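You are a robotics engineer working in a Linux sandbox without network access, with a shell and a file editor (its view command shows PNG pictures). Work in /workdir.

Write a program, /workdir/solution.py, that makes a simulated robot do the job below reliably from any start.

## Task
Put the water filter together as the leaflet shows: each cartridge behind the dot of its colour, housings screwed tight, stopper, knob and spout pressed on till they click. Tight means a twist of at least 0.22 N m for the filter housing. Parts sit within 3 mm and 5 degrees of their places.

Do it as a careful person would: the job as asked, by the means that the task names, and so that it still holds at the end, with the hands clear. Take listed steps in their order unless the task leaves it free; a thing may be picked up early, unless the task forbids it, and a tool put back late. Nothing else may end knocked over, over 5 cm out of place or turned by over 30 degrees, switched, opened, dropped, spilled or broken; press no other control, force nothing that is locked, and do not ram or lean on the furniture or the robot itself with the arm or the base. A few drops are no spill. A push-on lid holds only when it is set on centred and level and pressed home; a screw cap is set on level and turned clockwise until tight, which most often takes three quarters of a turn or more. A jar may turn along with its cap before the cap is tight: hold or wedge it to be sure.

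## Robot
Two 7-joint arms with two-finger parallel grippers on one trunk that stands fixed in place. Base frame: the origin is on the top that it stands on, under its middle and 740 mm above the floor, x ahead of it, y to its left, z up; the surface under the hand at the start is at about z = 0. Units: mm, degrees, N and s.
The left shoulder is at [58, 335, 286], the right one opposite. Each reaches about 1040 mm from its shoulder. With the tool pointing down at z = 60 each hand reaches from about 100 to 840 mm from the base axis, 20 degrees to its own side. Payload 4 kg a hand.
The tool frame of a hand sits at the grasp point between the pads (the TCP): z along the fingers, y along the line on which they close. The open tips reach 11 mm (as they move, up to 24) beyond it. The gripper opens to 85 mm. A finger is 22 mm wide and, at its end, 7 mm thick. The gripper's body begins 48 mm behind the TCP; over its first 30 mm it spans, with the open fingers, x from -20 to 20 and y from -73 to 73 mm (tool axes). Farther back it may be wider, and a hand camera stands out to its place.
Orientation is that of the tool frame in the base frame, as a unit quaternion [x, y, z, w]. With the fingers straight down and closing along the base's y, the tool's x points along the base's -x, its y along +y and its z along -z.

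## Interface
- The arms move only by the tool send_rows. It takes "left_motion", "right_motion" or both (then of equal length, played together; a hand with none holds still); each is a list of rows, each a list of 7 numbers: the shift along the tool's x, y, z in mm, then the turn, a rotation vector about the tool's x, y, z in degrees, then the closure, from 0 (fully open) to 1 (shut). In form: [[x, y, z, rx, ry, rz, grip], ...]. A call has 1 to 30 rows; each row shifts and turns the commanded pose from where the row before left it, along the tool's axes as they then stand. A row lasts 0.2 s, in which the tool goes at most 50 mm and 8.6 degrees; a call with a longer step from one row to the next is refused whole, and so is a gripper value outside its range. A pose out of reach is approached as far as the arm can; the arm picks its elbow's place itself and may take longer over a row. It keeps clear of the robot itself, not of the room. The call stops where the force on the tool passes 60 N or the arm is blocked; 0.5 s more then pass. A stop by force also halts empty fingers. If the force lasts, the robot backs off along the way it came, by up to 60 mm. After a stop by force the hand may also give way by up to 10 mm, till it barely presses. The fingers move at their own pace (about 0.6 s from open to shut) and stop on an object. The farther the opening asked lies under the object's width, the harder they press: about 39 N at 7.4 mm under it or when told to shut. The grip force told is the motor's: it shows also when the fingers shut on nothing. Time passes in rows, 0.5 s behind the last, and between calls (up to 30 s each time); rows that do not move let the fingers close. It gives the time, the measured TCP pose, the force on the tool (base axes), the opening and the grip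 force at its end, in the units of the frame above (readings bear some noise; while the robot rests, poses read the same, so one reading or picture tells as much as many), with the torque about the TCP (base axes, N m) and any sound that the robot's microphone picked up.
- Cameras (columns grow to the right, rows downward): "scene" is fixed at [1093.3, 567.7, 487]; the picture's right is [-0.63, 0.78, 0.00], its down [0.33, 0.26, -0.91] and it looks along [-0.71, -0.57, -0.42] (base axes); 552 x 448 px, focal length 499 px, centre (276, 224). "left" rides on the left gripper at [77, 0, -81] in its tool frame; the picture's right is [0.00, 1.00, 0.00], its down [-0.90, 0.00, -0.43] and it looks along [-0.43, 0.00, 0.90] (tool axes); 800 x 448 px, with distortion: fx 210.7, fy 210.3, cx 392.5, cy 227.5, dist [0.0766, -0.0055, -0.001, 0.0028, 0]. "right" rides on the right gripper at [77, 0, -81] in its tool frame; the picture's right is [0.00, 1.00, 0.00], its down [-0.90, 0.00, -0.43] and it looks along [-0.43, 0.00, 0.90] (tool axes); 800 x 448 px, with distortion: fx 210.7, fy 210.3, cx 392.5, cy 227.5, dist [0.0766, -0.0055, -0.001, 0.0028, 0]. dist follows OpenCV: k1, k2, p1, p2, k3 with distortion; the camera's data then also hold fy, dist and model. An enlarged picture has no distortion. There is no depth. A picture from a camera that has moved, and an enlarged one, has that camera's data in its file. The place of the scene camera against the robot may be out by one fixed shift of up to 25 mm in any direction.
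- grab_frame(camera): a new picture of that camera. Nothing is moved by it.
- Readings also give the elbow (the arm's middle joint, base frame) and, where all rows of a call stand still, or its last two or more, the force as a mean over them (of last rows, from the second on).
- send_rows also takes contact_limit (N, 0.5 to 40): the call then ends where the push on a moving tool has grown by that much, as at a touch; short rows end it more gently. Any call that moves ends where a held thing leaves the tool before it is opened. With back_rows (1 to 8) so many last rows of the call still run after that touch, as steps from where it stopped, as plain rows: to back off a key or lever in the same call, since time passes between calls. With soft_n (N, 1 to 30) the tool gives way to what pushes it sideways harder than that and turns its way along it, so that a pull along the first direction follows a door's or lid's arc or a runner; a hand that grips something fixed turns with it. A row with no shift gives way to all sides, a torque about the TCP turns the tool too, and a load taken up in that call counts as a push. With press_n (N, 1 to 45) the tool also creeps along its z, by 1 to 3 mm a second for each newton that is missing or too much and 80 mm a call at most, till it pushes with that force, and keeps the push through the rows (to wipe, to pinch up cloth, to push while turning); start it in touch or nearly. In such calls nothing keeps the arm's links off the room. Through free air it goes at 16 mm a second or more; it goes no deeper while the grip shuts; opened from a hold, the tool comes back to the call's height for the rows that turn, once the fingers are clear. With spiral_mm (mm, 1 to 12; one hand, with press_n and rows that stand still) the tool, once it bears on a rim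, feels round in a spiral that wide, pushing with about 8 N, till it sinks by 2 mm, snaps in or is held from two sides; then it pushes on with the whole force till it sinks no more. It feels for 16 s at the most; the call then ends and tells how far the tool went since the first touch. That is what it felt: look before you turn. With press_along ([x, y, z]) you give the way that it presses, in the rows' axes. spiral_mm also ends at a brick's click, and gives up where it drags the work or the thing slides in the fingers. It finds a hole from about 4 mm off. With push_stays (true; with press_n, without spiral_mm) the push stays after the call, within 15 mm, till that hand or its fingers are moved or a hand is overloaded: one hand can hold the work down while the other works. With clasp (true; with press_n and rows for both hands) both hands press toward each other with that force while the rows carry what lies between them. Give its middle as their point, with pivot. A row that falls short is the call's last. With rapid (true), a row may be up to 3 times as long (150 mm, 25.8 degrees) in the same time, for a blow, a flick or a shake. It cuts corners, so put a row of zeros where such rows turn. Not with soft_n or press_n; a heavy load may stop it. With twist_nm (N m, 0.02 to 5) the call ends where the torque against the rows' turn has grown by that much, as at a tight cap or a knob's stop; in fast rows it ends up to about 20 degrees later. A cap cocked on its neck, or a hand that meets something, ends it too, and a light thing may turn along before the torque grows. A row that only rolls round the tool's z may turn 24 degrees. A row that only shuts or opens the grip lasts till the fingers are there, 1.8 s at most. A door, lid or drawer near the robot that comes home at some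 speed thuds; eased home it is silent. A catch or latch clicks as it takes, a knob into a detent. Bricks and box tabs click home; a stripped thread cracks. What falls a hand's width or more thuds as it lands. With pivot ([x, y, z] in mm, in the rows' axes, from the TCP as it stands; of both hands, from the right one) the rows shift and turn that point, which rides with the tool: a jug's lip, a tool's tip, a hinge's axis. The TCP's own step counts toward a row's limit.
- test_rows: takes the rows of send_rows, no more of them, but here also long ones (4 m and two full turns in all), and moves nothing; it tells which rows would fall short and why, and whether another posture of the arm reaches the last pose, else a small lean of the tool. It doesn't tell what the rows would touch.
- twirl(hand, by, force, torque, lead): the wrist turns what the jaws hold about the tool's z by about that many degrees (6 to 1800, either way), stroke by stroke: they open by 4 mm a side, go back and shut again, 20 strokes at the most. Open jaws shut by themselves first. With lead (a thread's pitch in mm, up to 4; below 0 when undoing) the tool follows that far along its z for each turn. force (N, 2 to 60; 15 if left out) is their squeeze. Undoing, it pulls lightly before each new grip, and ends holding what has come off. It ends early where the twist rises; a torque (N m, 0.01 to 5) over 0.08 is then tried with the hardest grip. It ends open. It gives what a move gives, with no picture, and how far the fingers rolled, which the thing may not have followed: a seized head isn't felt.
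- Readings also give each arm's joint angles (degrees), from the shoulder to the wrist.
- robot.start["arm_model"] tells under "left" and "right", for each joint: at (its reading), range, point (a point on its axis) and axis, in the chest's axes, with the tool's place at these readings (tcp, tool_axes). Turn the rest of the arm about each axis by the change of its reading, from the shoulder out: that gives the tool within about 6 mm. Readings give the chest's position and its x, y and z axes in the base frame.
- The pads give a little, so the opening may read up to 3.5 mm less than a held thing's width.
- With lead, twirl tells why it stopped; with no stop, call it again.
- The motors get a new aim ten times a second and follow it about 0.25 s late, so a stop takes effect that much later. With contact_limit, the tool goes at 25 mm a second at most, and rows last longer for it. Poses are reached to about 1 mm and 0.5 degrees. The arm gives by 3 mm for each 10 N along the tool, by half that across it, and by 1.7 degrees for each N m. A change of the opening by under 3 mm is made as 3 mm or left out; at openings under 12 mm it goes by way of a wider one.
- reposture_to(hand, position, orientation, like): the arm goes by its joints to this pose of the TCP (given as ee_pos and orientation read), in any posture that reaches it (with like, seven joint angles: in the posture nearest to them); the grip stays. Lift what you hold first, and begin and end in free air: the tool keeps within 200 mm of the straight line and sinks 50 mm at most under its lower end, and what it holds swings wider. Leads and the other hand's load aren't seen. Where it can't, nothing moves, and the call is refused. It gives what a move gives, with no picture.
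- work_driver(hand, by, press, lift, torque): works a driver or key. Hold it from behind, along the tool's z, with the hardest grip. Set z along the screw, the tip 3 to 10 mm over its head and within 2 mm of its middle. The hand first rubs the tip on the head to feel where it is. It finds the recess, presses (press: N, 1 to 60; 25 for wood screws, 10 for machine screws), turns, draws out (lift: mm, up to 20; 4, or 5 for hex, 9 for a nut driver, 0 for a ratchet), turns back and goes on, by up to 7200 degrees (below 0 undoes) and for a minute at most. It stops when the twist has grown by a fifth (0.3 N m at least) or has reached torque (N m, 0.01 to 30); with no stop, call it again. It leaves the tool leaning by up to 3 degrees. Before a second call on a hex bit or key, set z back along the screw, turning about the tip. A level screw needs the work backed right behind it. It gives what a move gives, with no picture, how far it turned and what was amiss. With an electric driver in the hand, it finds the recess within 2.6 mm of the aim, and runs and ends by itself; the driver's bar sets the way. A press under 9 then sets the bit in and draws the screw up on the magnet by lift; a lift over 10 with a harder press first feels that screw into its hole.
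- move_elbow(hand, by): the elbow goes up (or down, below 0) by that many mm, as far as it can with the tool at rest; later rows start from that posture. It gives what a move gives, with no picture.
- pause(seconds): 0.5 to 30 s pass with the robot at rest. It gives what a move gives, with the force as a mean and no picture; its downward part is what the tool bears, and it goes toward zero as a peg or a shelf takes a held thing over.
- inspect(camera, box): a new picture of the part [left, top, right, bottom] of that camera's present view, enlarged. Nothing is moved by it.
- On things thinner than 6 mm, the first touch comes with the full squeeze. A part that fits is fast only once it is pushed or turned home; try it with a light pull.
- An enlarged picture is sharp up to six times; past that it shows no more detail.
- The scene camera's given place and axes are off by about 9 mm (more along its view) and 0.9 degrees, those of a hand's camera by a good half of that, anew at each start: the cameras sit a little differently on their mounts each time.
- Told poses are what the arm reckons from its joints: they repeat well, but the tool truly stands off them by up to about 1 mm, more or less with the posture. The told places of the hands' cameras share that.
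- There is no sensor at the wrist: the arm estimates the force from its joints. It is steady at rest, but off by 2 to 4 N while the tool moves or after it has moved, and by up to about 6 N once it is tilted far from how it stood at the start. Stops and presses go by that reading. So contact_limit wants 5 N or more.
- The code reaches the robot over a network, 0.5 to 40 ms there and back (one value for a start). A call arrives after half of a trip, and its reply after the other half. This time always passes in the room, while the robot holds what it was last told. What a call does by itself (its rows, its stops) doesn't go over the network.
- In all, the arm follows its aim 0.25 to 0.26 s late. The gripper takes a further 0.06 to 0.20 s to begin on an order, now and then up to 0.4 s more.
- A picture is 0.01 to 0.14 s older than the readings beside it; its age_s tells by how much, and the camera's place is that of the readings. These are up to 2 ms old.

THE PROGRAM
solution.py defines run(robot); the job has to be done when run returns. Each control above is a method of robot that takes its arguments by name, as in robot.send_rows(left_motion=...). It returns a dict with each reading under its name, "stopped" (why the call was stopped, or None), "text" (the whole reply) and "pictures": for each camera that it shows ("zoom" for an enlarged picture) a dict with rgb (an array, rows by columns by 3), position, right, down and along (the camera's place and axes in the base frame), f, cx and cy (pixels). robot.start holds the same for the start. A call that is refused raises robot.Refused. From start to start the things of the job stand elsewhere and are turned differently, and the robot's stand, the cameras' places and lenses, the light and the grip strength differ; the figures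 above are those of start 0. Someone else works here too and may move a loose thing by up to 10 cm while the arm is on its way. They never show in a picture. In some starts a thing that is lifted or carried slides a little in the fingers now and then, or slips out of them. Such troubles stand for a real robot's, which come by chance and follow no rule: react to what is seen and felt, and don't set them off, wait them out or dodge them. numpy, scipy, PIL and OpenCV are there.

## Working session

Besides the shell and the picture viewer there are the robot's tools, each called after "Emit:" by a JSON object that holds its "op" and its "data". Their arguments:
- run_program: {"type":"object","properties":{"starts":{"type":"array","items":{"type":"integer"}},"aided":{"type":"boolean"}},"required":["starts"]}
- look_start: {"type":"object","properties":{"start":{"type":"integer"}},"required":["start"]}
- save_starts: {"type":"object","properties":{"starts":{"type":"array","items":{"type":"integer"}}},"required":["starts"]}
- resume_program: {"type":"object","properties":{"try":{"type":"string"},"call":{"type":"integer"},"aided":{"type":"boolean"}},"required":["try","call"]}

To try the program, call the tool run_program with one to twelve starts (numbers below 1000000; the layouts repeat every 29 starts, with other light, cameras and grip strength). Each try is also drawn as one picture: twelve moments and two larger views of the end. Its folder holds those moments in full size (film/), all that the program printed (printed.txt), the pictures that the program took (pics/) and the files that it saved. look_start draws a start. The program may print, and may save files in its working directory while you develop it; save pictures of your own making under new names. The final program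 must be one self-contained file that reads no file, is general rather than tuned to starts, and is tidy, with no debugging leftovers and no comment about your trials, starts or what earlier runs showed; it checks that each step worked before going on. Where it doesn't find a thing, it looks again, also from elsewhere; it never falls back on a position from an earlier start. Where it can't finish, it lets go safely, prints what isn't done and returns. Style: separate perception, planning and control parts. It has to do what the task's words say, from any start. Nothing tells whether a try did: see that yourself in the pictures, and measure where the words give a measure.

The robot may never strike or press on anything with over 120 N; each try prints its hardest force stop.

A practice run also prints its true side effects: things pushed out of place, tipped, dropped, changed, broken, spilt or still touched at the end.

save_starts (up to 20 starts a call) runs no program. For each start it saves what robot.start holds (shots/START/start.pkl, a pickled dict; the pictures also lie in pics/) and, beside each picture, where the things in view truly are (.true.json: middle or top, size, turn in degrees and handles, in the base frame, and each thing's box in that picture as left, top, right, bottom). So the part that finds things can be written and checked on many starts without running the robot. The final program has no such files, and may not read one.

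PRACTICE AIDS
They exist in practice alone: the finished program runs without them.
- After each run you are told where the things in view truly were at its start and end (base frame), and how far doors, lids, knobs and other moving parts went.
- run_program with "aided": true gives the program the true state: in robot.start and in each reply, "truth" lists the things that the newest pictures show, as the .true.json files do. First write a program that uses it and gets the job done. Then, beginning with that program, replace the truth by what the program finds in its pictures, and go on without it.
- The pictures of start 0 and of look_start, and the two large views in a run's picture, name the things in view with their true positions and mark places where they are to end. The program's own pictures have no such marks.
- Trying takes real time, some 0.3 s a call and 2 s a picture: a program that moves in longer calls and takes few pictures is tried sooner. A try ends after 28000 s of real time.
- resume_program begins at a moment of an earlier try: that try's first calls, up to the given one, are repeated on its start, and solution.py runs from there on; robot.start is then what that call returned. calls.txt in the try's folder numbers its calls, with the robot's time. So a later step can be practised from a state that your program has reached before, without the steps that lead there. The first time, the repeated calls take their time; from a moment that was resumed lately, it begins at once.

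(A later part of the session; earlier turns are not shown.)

View /workdir/dev/o/m.png

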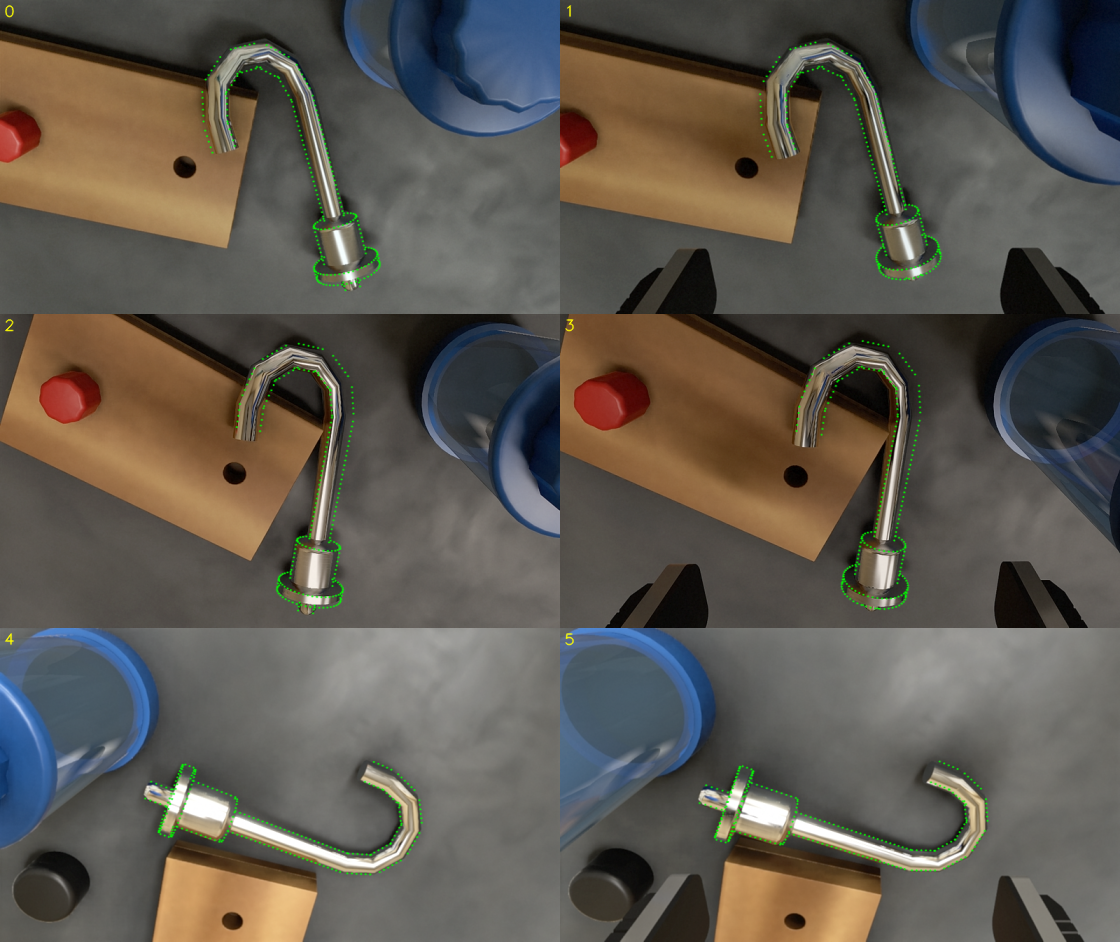

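```bash
cd /workdir; ls -la . src dev; wc -l src/*; cat src/00_head.py src/10_models.py src/11_kinds.py
```

```text
.:
total 76
drwxr-xr-x  8 agent agent  4096 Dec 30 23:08 .
drwxr-xr-x 22 root  root   4096 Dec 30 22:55 ..
drwxr-xr-x  3 agent agent  4096 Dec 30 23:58 dev
drwxr-xr-x  2 agent agent  4096 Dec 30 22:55 pics
drwxr-xr-x 24 agent agent  4096 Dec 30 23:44 runs
drwxr-xr-x 31 agent agent  4096 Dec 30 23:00 shots
-rw-r--r--  1 agent agent 41198 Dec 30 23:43 solution.py
drwxr-xr-x  2 agent agent  4096 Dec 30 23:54 src
drwxr-xr-x  3 agent agent  4096 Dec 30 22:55 start0

dev:
total 7912
drwxr-xr-x 3 agent agent    4096 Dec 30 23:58 .
drwxr-xr-x 8 agent agent    4096 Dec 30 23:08 ..
-rw-r--r-- 1 agent agent   50403 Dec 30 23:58 _sol.py
-rw-r--r-- 1 agent agent     176 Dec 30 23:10 cal6.npy
-rw-r--r-- 1 agent agent     151 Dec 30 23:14 ex.sh
-rw-r--r-- 1 agent agent    5710 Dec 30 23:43 ex_common.py
-rw-r--r-- 1 agent agent    1482 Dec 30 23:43 ex_tail.py
-rw-r--r-- 1 agent agent    3185 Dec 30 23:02 exlib.py
-rw-r--r-- 1 agent agent    3147 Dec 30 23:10 geo.py
-rw-r--r-- 1 agent agent     799 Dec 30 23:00 layouts.py
-rw-r--r-- 1 agent agent   37812 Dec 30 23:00 layouts.txt
-rw-r--r-- 1 agent agent    2658 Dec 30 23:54 lib.py
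-rw-r--r-- 1 agent agent    1516 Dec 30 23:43 log.py
-rw-r--r-- 1 agent agent 3678977 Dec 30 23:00 m.png
-rw-r--r-- 1 agent agent 4204374 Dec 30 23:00 m2.png
-rw-r--r-- 1 agent agent     794 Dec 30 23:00 mont.py
drwxr-xr-x 2 agent agent    4096 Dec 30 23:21 o
-rw-r--r-- 1 agent agent    1671 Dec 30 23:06 plates.pkl
-rw-r--r-- 1 agent agent    1447 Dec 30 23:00 plot.py
-rw-r--r-- 1 agent agent    1095 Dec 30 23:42 plot2.py
-rw-r--r-- 1 agent agent     111 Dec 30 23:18 pr.sh
-rw-r--r-- 1 agent agent     629 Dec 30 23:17 t1.py
-rw-r--r-- 1 agent agent    1389 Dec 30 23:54 t10.py
-rw-r--r-- 1 agent agent    1091 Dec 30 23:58 t11.py
-rw-r--r-- 1 agent agent     922 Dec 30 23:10 t2.py
-rw-r--r-- 1 agent agent    1348 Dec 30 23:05 t3.py
-rw-r--r-- 1 agent agent    2027 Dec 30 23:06 t4.py
-rw-r--r-- 1 agent agent     865 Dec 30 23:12 t5.py
-rw-r--r-- 1 agent agent     965 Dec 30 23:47 t6.py
-rw-r--r-- 1 agent agent     655 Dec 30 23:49 t7.py
-rw-r--r-- 1 agent agent    1455 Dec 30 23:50 t8.py
-rw-r--r-- 1 agent agent    1767 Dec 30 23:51 t9.py

src:
total 72
drwxr-xr-x 2 agent agent 4096 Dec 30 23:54 .
drwxr-xr-x 8 agent agent 4096 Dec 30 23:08 ..
-rw-r--r-- 1 agent agent 4896 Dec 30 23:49 00_head.py
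-rw-r--r-- 1 agent agent 1806 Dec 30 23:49 10_models.py
-rw-r--r-- 1 agent agent 3077 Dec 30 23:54 11_kinds.py
-rw-r--r-- 1 agent agent 7309 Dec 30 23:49 20_views.py
-rw-r--r-- 1 agent agent 3799 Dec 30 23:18 21_base.py
-rw-r--r-- 1 agent agent 8054 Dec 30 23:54 22_fit.py
-rw-r--r-- 1 agent agent 3419 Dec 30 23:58 23_scene.py
-rw-r--r-- 1 agent agent 4895 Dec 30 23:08 30_kin.py
-rw-r--r-- 1 agent agent 7685 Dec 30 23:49 31_world.py
-rw-r--r-- 1 agent agent 5463 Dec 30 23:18 40_control.py
  154 src/00_head.py
   40 src/10_models.py
   60 src/11_kinds.py
  144 src/20_views.py
   79 src/21_base.py
  151 src/22_fit.py
   76 src/23_scene.py
  104 src/30_kin.py
  142 src/31_world.py
  112 src/40_control.py
 1062 total
"""Assembles the water filter: knob and stopper, rings, cartridges, housings, spout.

The file has four parts: geometry helpers, perception, planning and control;
the job at the end strings them together. Units are mm, degrees and N.
"""
from dataclasses import dataclass, field, replace

import cv2
import numpy as np
from scipy.ndimage import gaussian_filter1d, maximum_filter
from scipy.optimize import least_squares
from scipy.sparse.csgraph import dijkstra
from scipy.spatial.transform import Rotation

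# ======================================================================
# Geometry helpers
# ======================================================================

EX, EY, EZ = np.eye(3)
HANDS = ("left", "right")


def unit(v):
    v = np.asarray(v, float)
    return v / np.maximum(np.linalg.norm(v, axis=-1, keepdims=True), 1e-9)


def turn(axis, degrees):
    """Rotation matrix about an axis."""
    return Rotation.from_rotvec(unit(axis) * degrees, degrees=True).as_matrix()


def rotvec(matrix):
    return Rotation.from_matrix(matrix).as_rotvec(degrees=True)


def from_rotvec(vector):
    return Rotation.from_rotvec(vector, degrees=True).as_matrix()


def heading(v):
    return np.degrees(np.arctan2(v[1], v[0]))


def angle_between(a, b):
    return np.degrees(np.arccos(np.clip(unit(a) @ unit(b), -1, 1)))


def align(a, b):
    """Smallest rotation that takes direction a to direction b."""
    axis = np.cross(a, b)
    if np.linalg.norm(axis) < 1e-9:
        axis = np.cross(a, EX if abs(unit(a)[0]) < 0.9 else EY)
    return turn(axis, angle_between(a, b))


@dataclass
class Pose:
    p: np.ndarray
    R: np.ndarray = field(default_factory=lambda: np.eye(3))

    def __post_init__(self):
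        self.p = np.asarray(self.p, float)

    def __matmul__(self, other):
        return Pose(self.p + self.R @ other.p, self.R @ other.R)

    def inv(self):
        return Pose(-self.R.T @ self.p, self.R.T)

    def apply(self, points):
        return np.asarray(points, float) @ self.R.T + self.p

    def local(self, points):
        return (np.asarray(points, float) - self.p) @ self.R

    def shifted(self, by):
        return Pose(self.p + by, self.R)

    def turned(self, rotation, about):
        """The pose after a rotation about a point, both given in the outer frame."""
        return Pose(about + rotation @ (self.p - about), rotation @ self.R)

    def raised(self, by):
        return self.shifted(EZ * by)

    def backed(self, by):
        """The pose drawn back along its own z."""
        return self.shifted(-self.z * by)

    def toward(self, other, share):
        return Pose(self.p + share * (other.p - self.p),
                    self.R @ from_rotvec(share * rotvec(self.R.T @ other.R)))

    def gap(self, other):
        """Distance and angle to another pose."""
        return np.linalg.norm(other.p - self.p), np.linalg.norm(rotvec(self.R.T @ other.R))

    @property
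    def z(self):
        return self.R[:, 2]


def tool_down(yaw, pitch=0.0, roll=0.0):
    """Tool orientation, fingers down; pitch leans it about the closing line, roll across it."""
    return turn(EZ, yaw) @ np.diag([-1.0, 1.0, -1.0]) @ turn(EX, roll) @ turn(EY, pitch)


def flat_pose(x, y, yaw, z=0.0):
    return Pose([x, y, z], turn(EZ, yaw))


def circle(radius, count):
    angles = np.arange(count) * 2 * np.pi / count
    return radius * np.c_[np.cos(angles), np.sin(angles), np.zeros(count)]


@dataclass
class Solid:
    """A box, or a cylinder along its own z that may be bored through, given by half sizes."""
    pose: Pose
    half: tuple
    round: bool = False
    bore: float = -np.inf

    def placed(self, pose):
        return replace(self, pose=pose @ self.pose)

    def distance(self, points):
        x, y, z = np.moveaxis(np.abs(self.pose.local(points)), -1, 0)
        if self.round:
            radius = np.hypot(x, y)
            gaps = np.maximum(radius - self.half[0], self.bore - radius), z - self.half[2]
        else:
            gaps = x - self.half[0], y - self.half[1], z - self.half[2]
        return np.sqrt(sum(np.maximum(gap, 0) ** 2 for gap in gaps)) + np.minimum(np.maximum.reduce(gaps), 0)


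def rod(a, b, radius, bore=-np.inf):
    a, b = np.asarray(a, float), np.asarray(b, float)
    return Solid(Pose((a + b) / 2, align(EZ, b - a)), (radius, radius, np.linalg.norm(b - a) / 2), True, bore)


def clearance(solids, centres, radii, enough=60.0):
    """Least distance of each set of spheres from the solids, told up to `enough`."""
    least = np.full(centres.shape[:-2], enough)
    flat = centres.reshape(-1, 3)
    low, high = flat.min(0), flat.max(0)
    for solid in solids:
        away = np.linalg.norm(solid.pose.p - solid.pose.p.clip(low, high))
        if away < np.linalg.norm(solid.half) + np.max(radii) + enough:
            least = np.minimum(least, (solid.distance(centres) - radii).min(-1))
    return least


# ======================================================================
# Shapes of the kit and of the gripper
# ======================================================================

# The filter's base, in its own frame: origin on the table under its middle,
# x toward the spout's end, y toward the wall.
DECK = 30.0
BASE_HALF = np.array([165.0, 65.0])
BOSSES = np.array([[-115.0, 15.0], [-25.0, 15.0], [65.0, 15.0]])
DOTS = BOSSES - [0.0, 58.0]
DRAIN_HOLE = np.array([-70.0, -43.0])
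SPOUT_HOLE = np.array([135.0, 28.0])
TAP_STEM = np.array([135.0, -36.0])
MARKS = [(dot, 10.2) for dot in DOTS] + [(DRAIN_HOLE, 9.2), (SPOUT_HOLE, 9.2)]
BOSS_RADIUS, BOSS_TOP, SPIGOT_TOP, STEM_TOP = 21.5, 44.0, 60.0, 41.0
BACK_WALL, SIDE_WALL, TABLE_FRONT, TABLE_END = 385.0, -630.0, -400.0, 620.0

FULL_OPENING = 85.0


def fingertip(opening):
    """How far the fingertips reach beyond the TCP at an opening."""
    return np.sqrt(57.1 ** 2 - (opening / 2 - 4.9) ** 2) - 32.0


def hand_spheres(opening):
    """The gripper with its camera as rows of x, y, z, radius in the tool frame."""
    tip, y = fingertip(opening), opening / 2
    knuckle = np.array([0, 59, -63 - 24 * opening / FULL_OPENING])
    elbow = np.array([0, y + 21, tip - 52])
    finger = [[x, y + 3.6, tip - z, 3.6] for x in (-7.5, 0, 7.5) for z in (3.6, 10)]
    finger += [[x, y + 5.5, tip - z, 5.5] for x in (-6, 6) for z in (19, 29)]
    finger += [[x, y + 12, tip - 40, 11] for x in (-4, 4)]
    finger += [[*elbow, 13], [*(elbow + knuckle) / 2, 13], [*knuckle, 14], [0, 18, -69, 21]]
    body = [[0, 0, -100, 39], [0, 0, -135, 41], [82, 0, -90, 23], [55, 0, -118, 17],
            [52, 22, -162, 28], [52, -22, -162, 28], [0, 0, -175, 48]]
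    finger = np.array(finger, float)
    return np.vstack([finger, finger * [1, -1, 1, 1], body])


@dataclass(eq=False)
class Kind:
    """Shape and colour of a thing in its own frame: origin under its middle, z up as it is mounted."""
    name: str
    colour: str
    solids: list
    rims: list = ()         # circles about z that show as edges: (z, radius)
    reversible: bool = False
    round: bool = True

    @property
    def balls(self):
        """Spheres that cover the thing, as rows of x, y, z, radius."""
        return np.array([[*solid.pose.apply(EZ * z), solid.half[0]] for solid in self.solids
                         for z in np.linspace(-1, 1, 2 + int(solid.half[2] / solid.half[0] / 1.5))
                         * max(solid.half[2] - solid.half[0] / 2, 0)])

    @property
    def middle(self):
        return np.average([solid.pose.p for solid in self.solids], 0, [np.prod(solid.half) for solid in self.solids])

    @property
    def hull(self):
        """Points on the thing that span it."""
        square = np.array([[1, 1, 0], [1, -1, 0], [-1, -1, 0], [-1, 1, 0]])
        return np.vstack([solid.pose.apply(((circle(1, 12) if solid.round else square) + EZ * end) * solid.half)
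                          for solid in self.solids for end in (-1, 1)])


def stack(*discs):
    """Cylinders about z from (radius, bottom, top)."""
    return [rod(EZ * bottom, EZ * top, radius) for radius, bottom, top in discs]


def spout_arch():
    bends = np.radians(np.arange(0, 181, 36))
    line = [[0, 0, 38], *np.c_[22.3 * (1 - np.cos(bends)), 0 * bends, 97.5 + 22.3 * np.sin(bends)], [44.6, 0, 86]]
    return [rod(a, b, 4.8) for a, b in zip(line, line[1:])]


KNOB = Kind("knob", "grey", stack((14.5, 0, 19), (12.8, 19, 21)), [(0, 14.5), (18.7, 14.3), (21, 12.1), (0, 3.6)])
STOPPER = Kind("stopper", "red", stack((3.8, 0, 11), (8.9, 11, 27.6), (7.6, 27.6, 29)),
               [(11, 8.9), (27.6, 8.6), (29, 7.2)])
RING = Kind("ring", "red", [rod([0, 0, 0], [0, 0, 4], 28.1, 22.3)],
            [(z, radius) for z in (0.7, 3.3) for radius in (28.0, 22.4)], True)
CARTRIDGES = {colour: Kind(colour + " cartridge", colour, stack((17.8, 0, 88)),
                           [(0, 17.9), (88, 17.9), (0, 7.5), (88, 7.5), (0.6, 5.3), (87.4, 5.3)], True)
              for colour in ("white", "black", "orange")}
HOUSING = Kind("housing", "blue", stack((28.6, 0, 17), (26.3, 17, 107), (16.4, 107, 123.5)),
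               [(0, 28.6), (16.6, 28.6), (0, 22.6), (102, 26.6), (106.2, 26.4), (107.8, 25), (123.8, 15.3)])
SPOUT = Kind("spout", "any", stack((3.8, 0, 11), (16, 11, 16.5), (10.6, 16.5, 38)) + spout_arch(),
             [(11, 16), (16.5, 16), (37.5, 10.5)], round=False)
BLOCK = Kind("block", "wood", [Solid(Pose([0, 0, 11]), (60, 35, 11))], round=False)
BOARD = Kind("board", "wood", [Solid(Pose([0, 0, 4]), (115, 40, 4))]
             + [Solid(Pose([0, y, 12.5]), (105, 2.5, 4.5)) for y in (-12, 12)], round=False)
LEAFLET = Kind("leaflet", "white", [Solid(Pose([0, 0, 0], turn(EX, -27)) @ Pose([0, 1, 148.5]), (210, 1, 148.5))],
               round=False)
BLOCK_HOLES, BLOCK_HOLE_FLOOR, RIB_TOP = np.array([[-35.0, 0.0], [35.0, 0.0]]), 11.0, 17.0
```

```bash
cd /workdir; cat src/20_views.py src/21_base.py
```

```text
# ======================================================================
# Perception: pictures
# ======================================================================

def ramp(values, low, high):
    return np.clip((values - low) / (high - low), 0, 1)


def sample(image, pixels):
    """Interpolated values of a picture at pixels; 0 outside."""
    flat = pixels.reshape(-1, 2)
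    padded = np.zeros((-(-len(flat) // 1024), 1024, 2), np.float32)
    padded.reshape(-1, 2)[:len(flat)] = flat
    values = cv2.remap(image, padded, None, cv2.INTER_LINEAR).reshape(-1, *image.shape[2:])
    return values[:len(flat)].reshape(*pixels.shape[:-1], *image.shape[2:])


def colour_match(rgb, colour):
    """How well each pixel of a picture fits a colour's name, from 0 to 1."""
    hue, saturation, value = np.moveaxis(cv2.cvtColor(rgb, cv2.COLOR_RGB2HSV), -1, 0)

    def near(centre, width):
        return ramp(np.abs((hue - centre + 180) % 360 - 180), width + 8, width) * ramp(value, 15, 30)

    plain = ramp(saturation * value / (value + 30), 0.3, 0.18)
    return {"blue": lambda: near(214, 16) * ramp(saturation, 0.12, 0.25),
            "red": lambda: near(2, 9) * ramp(saturation, 0.2, 0.35),
            "orange": lambda: near(24, 9) * ramp(saturation, 0.5, 0.68),
            "wood": lambda: near(31, 10) * ramp(saturation, 0.2, 0.35),
            "white": lambda: plain * ramp(value, 100, 150),
            "black": lambda: plain * ramp(value, 90, 50),
            "grey": lambda: plain * ramp(value, 200, 160),
            "any": lambda: np.ones_like(value)}[colour]()


@dataclass(eq=False)
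class View:
    """A picture with the pose and lens of its camera; `free` is 0 where the fingers cover it."""
    rgb: np.ndarray
    pose: Pose
    focal: np.ndarray
    centre: np.ndarray
    dist: np.ndarray = None
    free: np.ndarray = None
    hand: str = None
    told: Pose = None
    maps: dict = field(default_factory=dict, init=False)

    @property
    def size(self):
        return np.array(self.rgb.shape[1::-1])

    def project(self, points, pose=None):
        """Pixels of points; those behind the camera or far off its axis land far outside."""
        local = (pose or self.pose).local(points)
        depth = np.maximum(local[..., 2], 1e-6)
        x, y = local[..., 0] / depth, local[..., 1] / depth
        if self.dist is not None:
            k1, k2, p1, p2, k3 = self.dist
            x, y = x.clip(-9, 9), y.clip(-9, 9)
            r2 = np.minimum(x * x + y * y, 6.0)
            k = 1 + r2 * (k1 + r2 * (k2 + r2 * k3))
            x, y = (x * k + 2 * p1 * x * y + p2 * (r2 + 2 * x * x),
                    y * k + 2 * p2 * x * y + p1 * (r2 + 2 * y * y))
        return (np.stack([x, y], -1) * self.focal + self.centre).clip(-9999, 9999)

    def sees(self, points):
        return sample(self.free, self.project(points)) > 0.99

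    def pixel_size(self, point):
        """Millimetres per pixel at a point."""
        return max(self.pose.local(point)[2], 20.0) / self.focal[0]

    def plan(self, frame, half, step, image):
        """A picture of this view as seen from straight above a frame's x-y plane; y grows with the rows."""
        x, y = (np.arange(-h, h + step / 2, step) for h in half)
        grid = np.stack([*np.meshgrid(x, y), np.zeros((len(y), len(x)))], -1)
        return cv2.remap(image, self.project(frame.apply(grid)).astype(np.float32), None, cv2.INTER_LINEAR)

    def overhead(self, frame, half=(720, 520), step=2.0):
        """The view as if the camera looked straight down on a frame's x-y plane."""
        if "overhead" not in self.maps:
            eye = frame.local(self.pose.p)
            rgb, free = (self.plan(frame, half, step, image)[::-1].copy() for image in (self.rgb, self.free))
            centre = (np.array(half) + eye[:2] * [1, -1]) / step
            rows, columns = np.indices(free.shape)
            steep = np.hypot(columns - centre[0], rows - centre[1]) < 1.9 * eye[2] / step
            free = cv2.erode(((free > 0.99) & steep).astype(np.float32), np.ones((5, 5)), borderValue=0)
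            self.maps["overhead"] = View(rgb, Pose(self.pose.p, frame.R * [1, -1, -1]),
                                         np.full(2, eye[2] / step), centre, free=free)
        return self.maps["overhead"]

    def reduced(self, times):
        """The view at half its size, that many times over."""
        if times <= 0:
            return self
        if "half" not in self.maps:
            rgb, free = (cv2.resize(image[:image.shape[0] // 2 * 2, :image.shape[1] // 2 * 2], None, fx=0.5, fy=0.5,
                                    interpolation=cv2.INTER_AREA) for image in (self.rgb, self.free))
            self.maps["half"] = replace(self, rgb=rgb, free=free, focal=self.focal / 2, centre=self.centre / 2 - 0.25)
        return self.maps["half"].reduced(times - 1)

    def colour(self, name):
        if name not in self.maps:
            self.maps[name] = colour_match(cv2.GaussianBlur(self.rgb, (0, 0), 0.7), name) * self.free
        return self.maps[name]

    def edges(self, blur):
        """Edges of any contrast as unit vectors at twice their normal's angle, and `free`, as three layers."""
        if blur not in self.maps:
            image = cv2.GaussianBlur(np.sqrt(self.rgb + 8), (0, 0), 0.7)
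            gx, gy = (cv2.Scharr(image, -1, *order) / 32 for order in ((1, 0), (0, 1)))
            xx, yy, xy = (gx * gx).sum(2), (gy * gy).sum(2), (gx * gy).sum(2)
            floor = np.clip(6 * np.median((xx + yy)[self.free > 0]), 0.006, 0.06) if self.free.any() else 1.0
            scale = self.free / (cv2.GaussianBlur(xx + yy, (0, 0), 2) + floor)
            layers = cv2.GaussianBlur(np.dstack([xx - yy, 2 * xy]) * scale[..., None], (0, 0), blur)
            layers *= 0.5 * np.hypot(blur, 0.9)
            layers /= np.maximum(np.linalg.norm(layers, axis=2, keepdims=True) / 1.2, 1)
            self.maps[blur] = np.dstack([layers, self.free]).astype(np.float32)
        return self.maps[blur]


def hand_view(picture, hand, tool, opening, offset, gains):
    """View from a hand's camera, given its offset from the told place and its colour gains."""
    axes = np.c_[picture["right"], picture["down"], picture["along"]]
    told = Pose(picture["position"], Rotation.from_matrix(axes).as_matrix())
    view = View((picture["rgb"] * gains).astype(np.float32), told @ offset,
                np.array([picture["f"], picture.get("fy", picture["f"])]), np.array([picture["cx"], picture["cy"]]),
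                picture.get("dist"), hand=hand, told=told)
    tip, y = fingertip(opening), opening / 2
    limbs = [[(x, b, z) for x in (-12, 12) for b, z in
              ((y - 0.5, tip + 1), (y + 9, tip + 1), (y - 0.5, tip - 40), (y + 17, tip - 30))],
             [(x, b, z) for x in (-20, 20) for b, z in
              ((y - 1, tip - 38), (y + 17, tip - 28), (y + 36, tip - 48), (76, -60), (8, -65))],
             [(x, b, z) for x in (-22, 22) for b in (-35, 35) for z in (-46, -62)]]
    mask = np.pad(np.ones(view.size[::-1] - 4, np.uint8), 2)
    for limb in limbs:
        for side in (1, -1):
            pixels = view.project(tool.apply(np.array(limb) * [1, side, 1]))
            cv2.fillConvexPoly(mask, cv2.convexHull(pixels.astype(np.int32)), 0)
    view.free = mask.astype(np.float32)
    return view


# ======================================================================
# Perception: the filter's base and the cameras' true places
# ======================================================================

def base_template(step):
    """The base from above in grey: white deck, dark surround, bosses and marks."""
    x, y = np.meshgrid(np.arange(-184, 184.1, step), np.arange(-84, 84.1, step))
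    image = np.where((abs(x) < BASE_HALF[0]) & (abs(y) < BASE_HALF[1]), 220.0, 70.0)
    for (cx, cy), radius in [(boss, 23) for boss in BOSSES] + MARKS:
        image[np.hypot(x - cx, y - cy) < radius] = 120 if radius != MARKS[0][1] else 140
    return cv2.GaussianBlur(image.astype(np.float32), (0, 0), 0.7)


def match_base(view, around, reach, yaws, step):
    """Best match of the base near a pose, as (score, pose)."""
    template, grey = base_template(step), view.rgb.min(2)
    half = np.array([184, 84]) + reach
    best = (-1.0, None)
    for yaw in yaws:
        frame = around @ flat_pose(0, 0, yaw)
        scores = cv2.matchTemplate(view.plan(frame.raised(DECK), half, step, grey), template,
                                   cv2.TM_CCOEFF_NORMED)
        _, score, _, place = cv2.minMaxLoc(scores)
        if score > best[0]:
            best = (score, frame @ flat_pose(*(np.array(place) * step - reach), 0))
    return best


def find_base(views):
    """Rough pose of the base from wide views, or None."""
    score, pose = max((match_base(view, flat_pose(420, 0, 0), 320, range(0, 360, 5), 4) for view in views),
                      key=lambda match: match[0])
    return pose if score > 0.7 else None


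def measure_mark(view, centre, radius):
    """Pixel of the middle of a round mark on the deck, or None."""
    spokes, grey = circle(1, 60), view.rgb[..., 1:].sum(2)
    for reach in (4.5, 2.5, 1.5):
        radii = radius + np.arange(-reach, reach, 0.1)
        pixels = view.project(centre + spokes[:, None] * radii[:, None])
        if not view.inside(pixels).all() or sample(view.free, pixels).min() < 0.5:
            return None
        rise = gaussian_filter1d(sample(grey, pixels), 3, axis=1, order=1, mode="nearest")
        rim = spokes[:, :2] * radii[rise.argmax(1), None]
        fit = least_squares(lambda c: np.linalg.norm(rim - c[:2], axis=1) - c[2], [0, 0, radius],
                            loss="cauchy", f_scale=0.25)
        centre = centre + [*fit.x[:2], 0]
    if np.median(abs(fit.fun)) > 0.25 or abs(fit.x[2] - radius) > 0.8:
        return None
    return view.project(centre)


def sight_marks(view, base, search):
    """Sightings (view, mark on the deck, pixel) of the base's round marks."""
    score, seen = match_base(view, base, 24, np.arange(-4, 4.1, 1), 2) if search else (1, base)
    if score < 0.6:
        return []
    marks = [(np.array([*mark, DECK + 0.3]), radius) for mark, radius in MARKS]
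    found = [(view, mark, measure_mark(view, seen.apply(mark), radius)) for mark, radius in marks]
    return [sighting for sighting in found if sighting[2] is not None]


def adjust(sightings, base):
    """Pose of the base and each camera's offset from its told place that fit the sightings."""
    def unpack(x):
        offsets = {hand: Pose(v[:3], from_rotvec(v[3:])) for hand, v in zip(HANDS, x[4:].reshape(2, 6))}
        return flat_pose(*x[:4]), offsets

    def misfit(x):
        pose, offsets = unpack(x)
        errors = [(view.project(pose.apply(mark), view.told @ offsets[view.hand]) - pixel)
                  * view.pixel_size(pose.apply(mark)) / 0.3 for view, mark, pixel in sightings]
        return np.concatenate([*errors, [x[3] / 0.3], x[4:] / np.tile([5, 5, 8, 0.7, 0.7, 0.7], 2)])

    fit = least_squares(misfit, np.r_[base.p[:2], heading(base.R[:, 0]), np.zeros(13)], loss="soft_l1")
    return unpack(fit.x)
```

```bash
cd /workdir; cat src/22_fit.py src/23_scene.py
```

```text
# ======================================================================
# Perception: finding things by their outlines
# ======================================================================

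def unhidden(points, eye, solids):
    """Which points can be seen from the eye past the solids."""
    ahead = points[:, None] + unit(eye - points)[:, None] * np.array(
        [0.7, 1.5, 3, 5, 8, 12, 17, 24, 33, 45, 60, 80, 105, 135, 170])[:, None]
    return clearance(solids, ahead, 0.0, enough=0.0) > -0.9


def outline(kind, pose, eye, count):
    """About `count` points and tangents, in the thing's own frame, of the edges seen from the eye."""
    eye, lines = pose.local(eye), []
    for solid in kind.solids:
        if solid.round:
            toward = solid.pose.local(eye) * [1, 1, 0]
            share = solid.half[0] / max(np.linalg.norm(toward), 1e-6)
            if share < 1 and solid.half[2] > 2.5:
                for side in (1, -1):
                    foot = solid.half[0] * (share * unit(toward)
                                            + side * np.sqrt(1 - share ** 2) * np.cross(EZ, unit(toward)))
                    lines.append(solid.pose.apply([foot - EZ * solid.half[2], foot + EZ * solid.half[2]]))
        else:
            lines += [solid.pose.apply(np.roll([[-1, a, b], [1, a, b]], axis, 1) * solid.half)
                      for axis in range(3) for a in (-1, 1) for b in (-1, 1)]
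    length = sum(np.linalg.norm(b - a) for a, b in lines) + sum(2 * np.pi * radius for _, radius in kind.rims)
    spacing, points, tangents = 0.7 * length / count, [], []
    for a, b in lines:
        n = int(round(np.linalg.norm(b - a) / spacing))
        points.append(a + (np.arange(n)[:, None] + 0.5) / max(n, 1) * (b - a))
        tangents.append(np.tile(unit(b - a), (n, 1)))
    for z, radius in kind.rims:
        spokes = circle(1, max(6, int(2 * np.pi * radius / spacing)))
        points.append(radius * spokes + EZ * z)
        tangents.append(np.cross(EZ, spokes))
    points, tangents = np.vstack(points), np.vstack(tangents)
    slant = np.linalg.norm(np.cross(tangents, unit(eye - points)), axis=1)
    keep = unhidden(points, eye, kind.solids) & (slant > 0.25)
    return points[keep], tangents[keep]


def edge_codes(view, pose, points, tangents):
    """What View.edges holds where an edge runs along each tangent."""
    along = unit(view.project(pose.apply(points + tangents)) - view.project(pose.apply(points)))
    return np.c_[along[:, 1] ** 2 - along[:, 0] ** 2, -2 * along[:, 0] * along[:, 1]].astype(np.float32)


def filling(kind):
    """Points within a thing, where a picture shows its colour."""
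    if kind is RING:
        return circle(25.2, 12) + EZ * 2
    hull = kind.hull
    return kind.middle + 0.72 * (hull[::max(1, len(hull) // 12) | 1] - kind.middle)


def scan(kind, overheads, pose, frame, shifts):
    """Scores of a thing shifted over a grid along the frame's x and y."""
    def gather(view, image, points):
        pixels, scale = view.project(points), view.focal[0] / view.pose.local(points)[:, 2:].clip(30)
        columns = np.rint(pixels[:, :1] + scale * shifts).astype(int).clip(0, view.size[0] - 1)
        rows = np.rint(pixels[:, 1:] - scale * shifts).astype(int).clip(0, view.size[1] - 1)
        return image.reshape(-1, *image.shape[2:]).take(columns[:, :, None] + view.size[0] * rows[:, None], 0)

    inner = pose.apply(filling(kind))
    shown = [gather(view, view.free, inner).mean(0) for view in overheads]
    best = np.argsort([-seen.mean() * unit(view.pose.p - pose.p)[2] for view, seen in zip(overheads, shown)])[:4]
    views = [overheads[i] for i in best if shown[i].max() > 0.5]
    colour = sum(gather(view, view.colour(kind.colour), inner).mean(0) for view in views)
    colour = colour / (sum(shown[i] for i in best) + 0.1)
    if colour.max() < 0.3:
        return 0 * colour
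    total, seen = 0, 0.4
    for view in views:
        points, tangents = outline(kind, pose, view.pose.p, 70)
        found = gather(view, view.edges(1.2), pose.apply(points))
        total = total + np.einsum("nxyc,nc->xy", found[..., :2], edge_codes(view, pose, points, tangents)) / len(points)
        seen = seen + found[..., 2].mean(0)
    return total / seen * colour


def search(kind, views, frame, area, rests, count):
    """Likely poses of a thing, best first, among the rests moved about an area (low and high corner) of the frame."""
    step, reach = (12.0, 120.0) if kind is LEAFLET else (3.0, 60.0)
    shifts, found = np.arange(-reach, reach + 1, step / (2 if kind is LEAFLET else 1)), []
    overheads = [view.overhead(frame) for view in views]
    low, high = np.array(area, float)
    tiles = [low[i] + (np.arange(n) + 0.5) * (high - low)[i] / n
             for i, n in enumerate(np.ceil((high - low) / (2 * reach)).astype(int))]
    for x in tiles[0]:
        for y in tiles[1]:
            poses = [frame @ Pose([x, y, 0]) @ rest for rest in rests]
            scores = np.array([scan(kind, overheads, pose, frame, shifts) for pose in poses])
            best = scores.max(0)
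            for i, j in np.argwhere((best == maximum_filter(best, 7)) & (best > 0.1)):
                found.append((best[i, j], poses[scores[:, i, j].argmax()].shifted(frame.R @ [shifts[i], shifts[j], 0])))
    return sorted(found, key=lambda match: -match[0])[:count]


def fit(kind, views, prior, spread, axes, hiders=(), start=None, coarse=2.0, fine=0.0):
    """Pose that lays a thing's outline on the edges in the views, and the share of it that lies on one.

    `spread` tells by how many mm and degrees, along and about the given axes, the thing may be off
    `prior`. The search draws poses at random and narrows in on the best, in ever finer pictures.
    """
    chance, middle = np.random.default_rng(0), prior.apply(kind.middle)
    spread, mean, scatter = np.array(spread, float), np.zeros(6), np.eye(6)
    if start is not None:
        mean = np.r_[start.apply(kind.middle) - middle, rotvec(start.R @ prior.R.T)].reshape(2, 3) @ axes
        mean = mean.ravel() / np.maximum(spread, 1e-6)

    def poses(draws):
        moves = (draws * spread).reshape(-1, 2, 3) @ axes.T
        turns = from_rotvec(moves[:, 1])
        return middle + moves[:, 0] + turns @ (prior.p - middle), turns @ prior.R

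    def prepare(pose, size, blur):
        prepared = []
        for view in views:
            view = view.reduced(int(round(np.log2(max(size, 1e-3) / view.pixel_size(middle)))))
            points, tangents = outline(kind, pose, view.pose.p, 160)
            keep = unhidden(pose.apply(points), view.pose.p, hiders) & view.sees(pose.apply(points))
            if keep.sum() > 12:
                prepared.append((view, view.edges(blur), points[keep], edge_codes(view, pose, points, tangents)[keep]))
        return prepared

    def match(prepared, p, R):
        return np.hstack([(sample(edges, view.project(p[:, None] + points @ R.transpose(0, 2, 1)))[..., :2]
                           * codes).sum(-1) for view, edges, points, codes in prepared])

    pose = start or prior
    for size, blur in [(coarse, 1.2), (coarse / 2, 1.2), (max(fine, coarse / 4), 0.8)] + [(fine, 0.8)] * (fine > 0):
        prepared = prepare(pose, size, blur)
        if not prepared:
            return prior, 0.0
        for _ in range(5):
            draws = chance.multivariate_normal(mean, scatter, 300)
            scores = match(prepared, *poses(draws)).mean(1) - 0.02 * np.log1p(draws ** 2).sum(1)
            elite = draws[np.argsort(-scores)[:30]]
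            scatter = 0.3 * scatter + 0.7 * (elite - mean).T @ (elite - mean) / len(elite)
            mean = elite.mean(0)
        pose = Pose(*(value[0] for value in poses(mean[None])))
    return pose, float(ramp(match(prepared, pose.p[None], pose.R[None]), 0.1, 0.6).mean())


def colour_share(kind, views, pose):
    inner = pose.apply(filling(kind))
    shown = sum(view.sees(inner).sum() for view in views)
    return sum(sample(view.colour(kind.colour), view.project(inner)).sum() for view in views) / (shown + 1e-3)


# ======================================================================
# Perception: the things on the table
# ======================================================================

TABLE_AREA = [[-600, -360], [600, 240]]
LYING_HEADINGS = range(0, 360, 15)


@dataclass(eq=False)
class Thing:
    kind: Kind
    pose: Pose
    quality: float = 0.0
    mounted: bool = False

    @property
    def solids(self):
        return [solid.placed(self.pose) for solid in self.kind.solids]

    @property
    def middle(self):
        return self.pose.apply(self.kind.middle)

    def overlaps(self, solids):
        """Whether the thing's core lies in one of the solids."""
        core = filling(self.kind) if self.kind is RING else np.vstack([filling(self.kind), self.kind.middle])
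        return (clearance(solids, self.pose.apply(core)[:, None], 0.0) < -1).mean() > 0.2


def resting(kind, R, level=0.0):
    """Pose of a thing turned by R that rests on a level, its middle over the origin."""
    return Pose([*-(R @ kind.middle)[:2], level - (kind.hull @ R[2]).min()], R)


def standing(kind, level=0.0):
    yaws = {LEAFLET: range(-18, 19, 3), BLOCK: range(0, 180, 6), BOARD: range(0, 180, 4), SPOUT: range(0, 360, 15)}
    return [resting(kind, turn(EZ, yaw), level) for yaw in yaws.get(kind, [0])]


def fallen(kind, level=0.0):
    """The ways in which a thing may lie."""
    if kind is RING:
        return []
    if kind is SPOUT:
        return [resting(kind, turn(EZ, yaw) @ turn(EY, 90 + slope) @ turn(EZ, side * roll), level)
                for yaw in range(0, 360, 12) for slope, roll in ((6, 90), (8, 116), (-6, 90)) for side in (1, -1)]
    slope = {HOUSING: 1.2, STOPPER: 0.0}.get(kind, 0.0)
    rests = [resting(kind, turn(EZ, yaw) @ turn(EY, 90 + slope), level)
             for yaw in range(0, 180 if kind.reversible else 360, 15)]
    return rests + [resting(kind, turn(EX, 180), level)] * (not kind.reversible)


def freedom(kind, pose, sideways):
    """Spread and axes for `fit` of a thing that rests on something, known to `sideways` mm."""
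    if abs(pose.z[2]) > 0.998 or kind is LEAFLET:
        return [sideways, sideways, 0.7, 0.3, 0.3, 0 if kind.round else 1.5 * sideways], np.eye(3)
    level = unit(np.cross(EZ, pose.z))
    return ([sideways, sideways, 0.6 * sideways, sideways, 0 if kind.round else 3 * sideways, 1.5 * sideways],
            np.c_[level, pose.z, np.cross(level, pose.z)] if abs(pose.z[2]) < 0.5 else np.eye(3))


def detect(kind, views, base, area, rests, solids, count=1):
    """The best matches of a kind in an area that keep clear of the solids and of each other."""
    things, found = [], []
    for _, pose in search(kind, views, base, area, rests, 40):
        if len(things) < 3 + 2 * count and not Thing(kind, pose).overlaps(solids):
            middle = pose.apply(kind.middle)
            best = sorted(views, key=lambda view: view.pixel_size(middle) / unit(view.pose.p - middle)[2] ** 2
                          + 99 * (not view.sees(middle[None])[0]))[:4]
            pose, quality = fit(kind, best, pose, *freedom(kind, pose, 3.0), solids, coarse=4.0)
            things.append(Thing(kind, pose, quality * colour_share(kind, best, pose)))
    for thing in sorted(things, key=lambda thing: -thing.quality):
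        if not thing.overlaps(solids + [solid for other in found for solid in other.solids]):
            found.append(thing)
    return found
```

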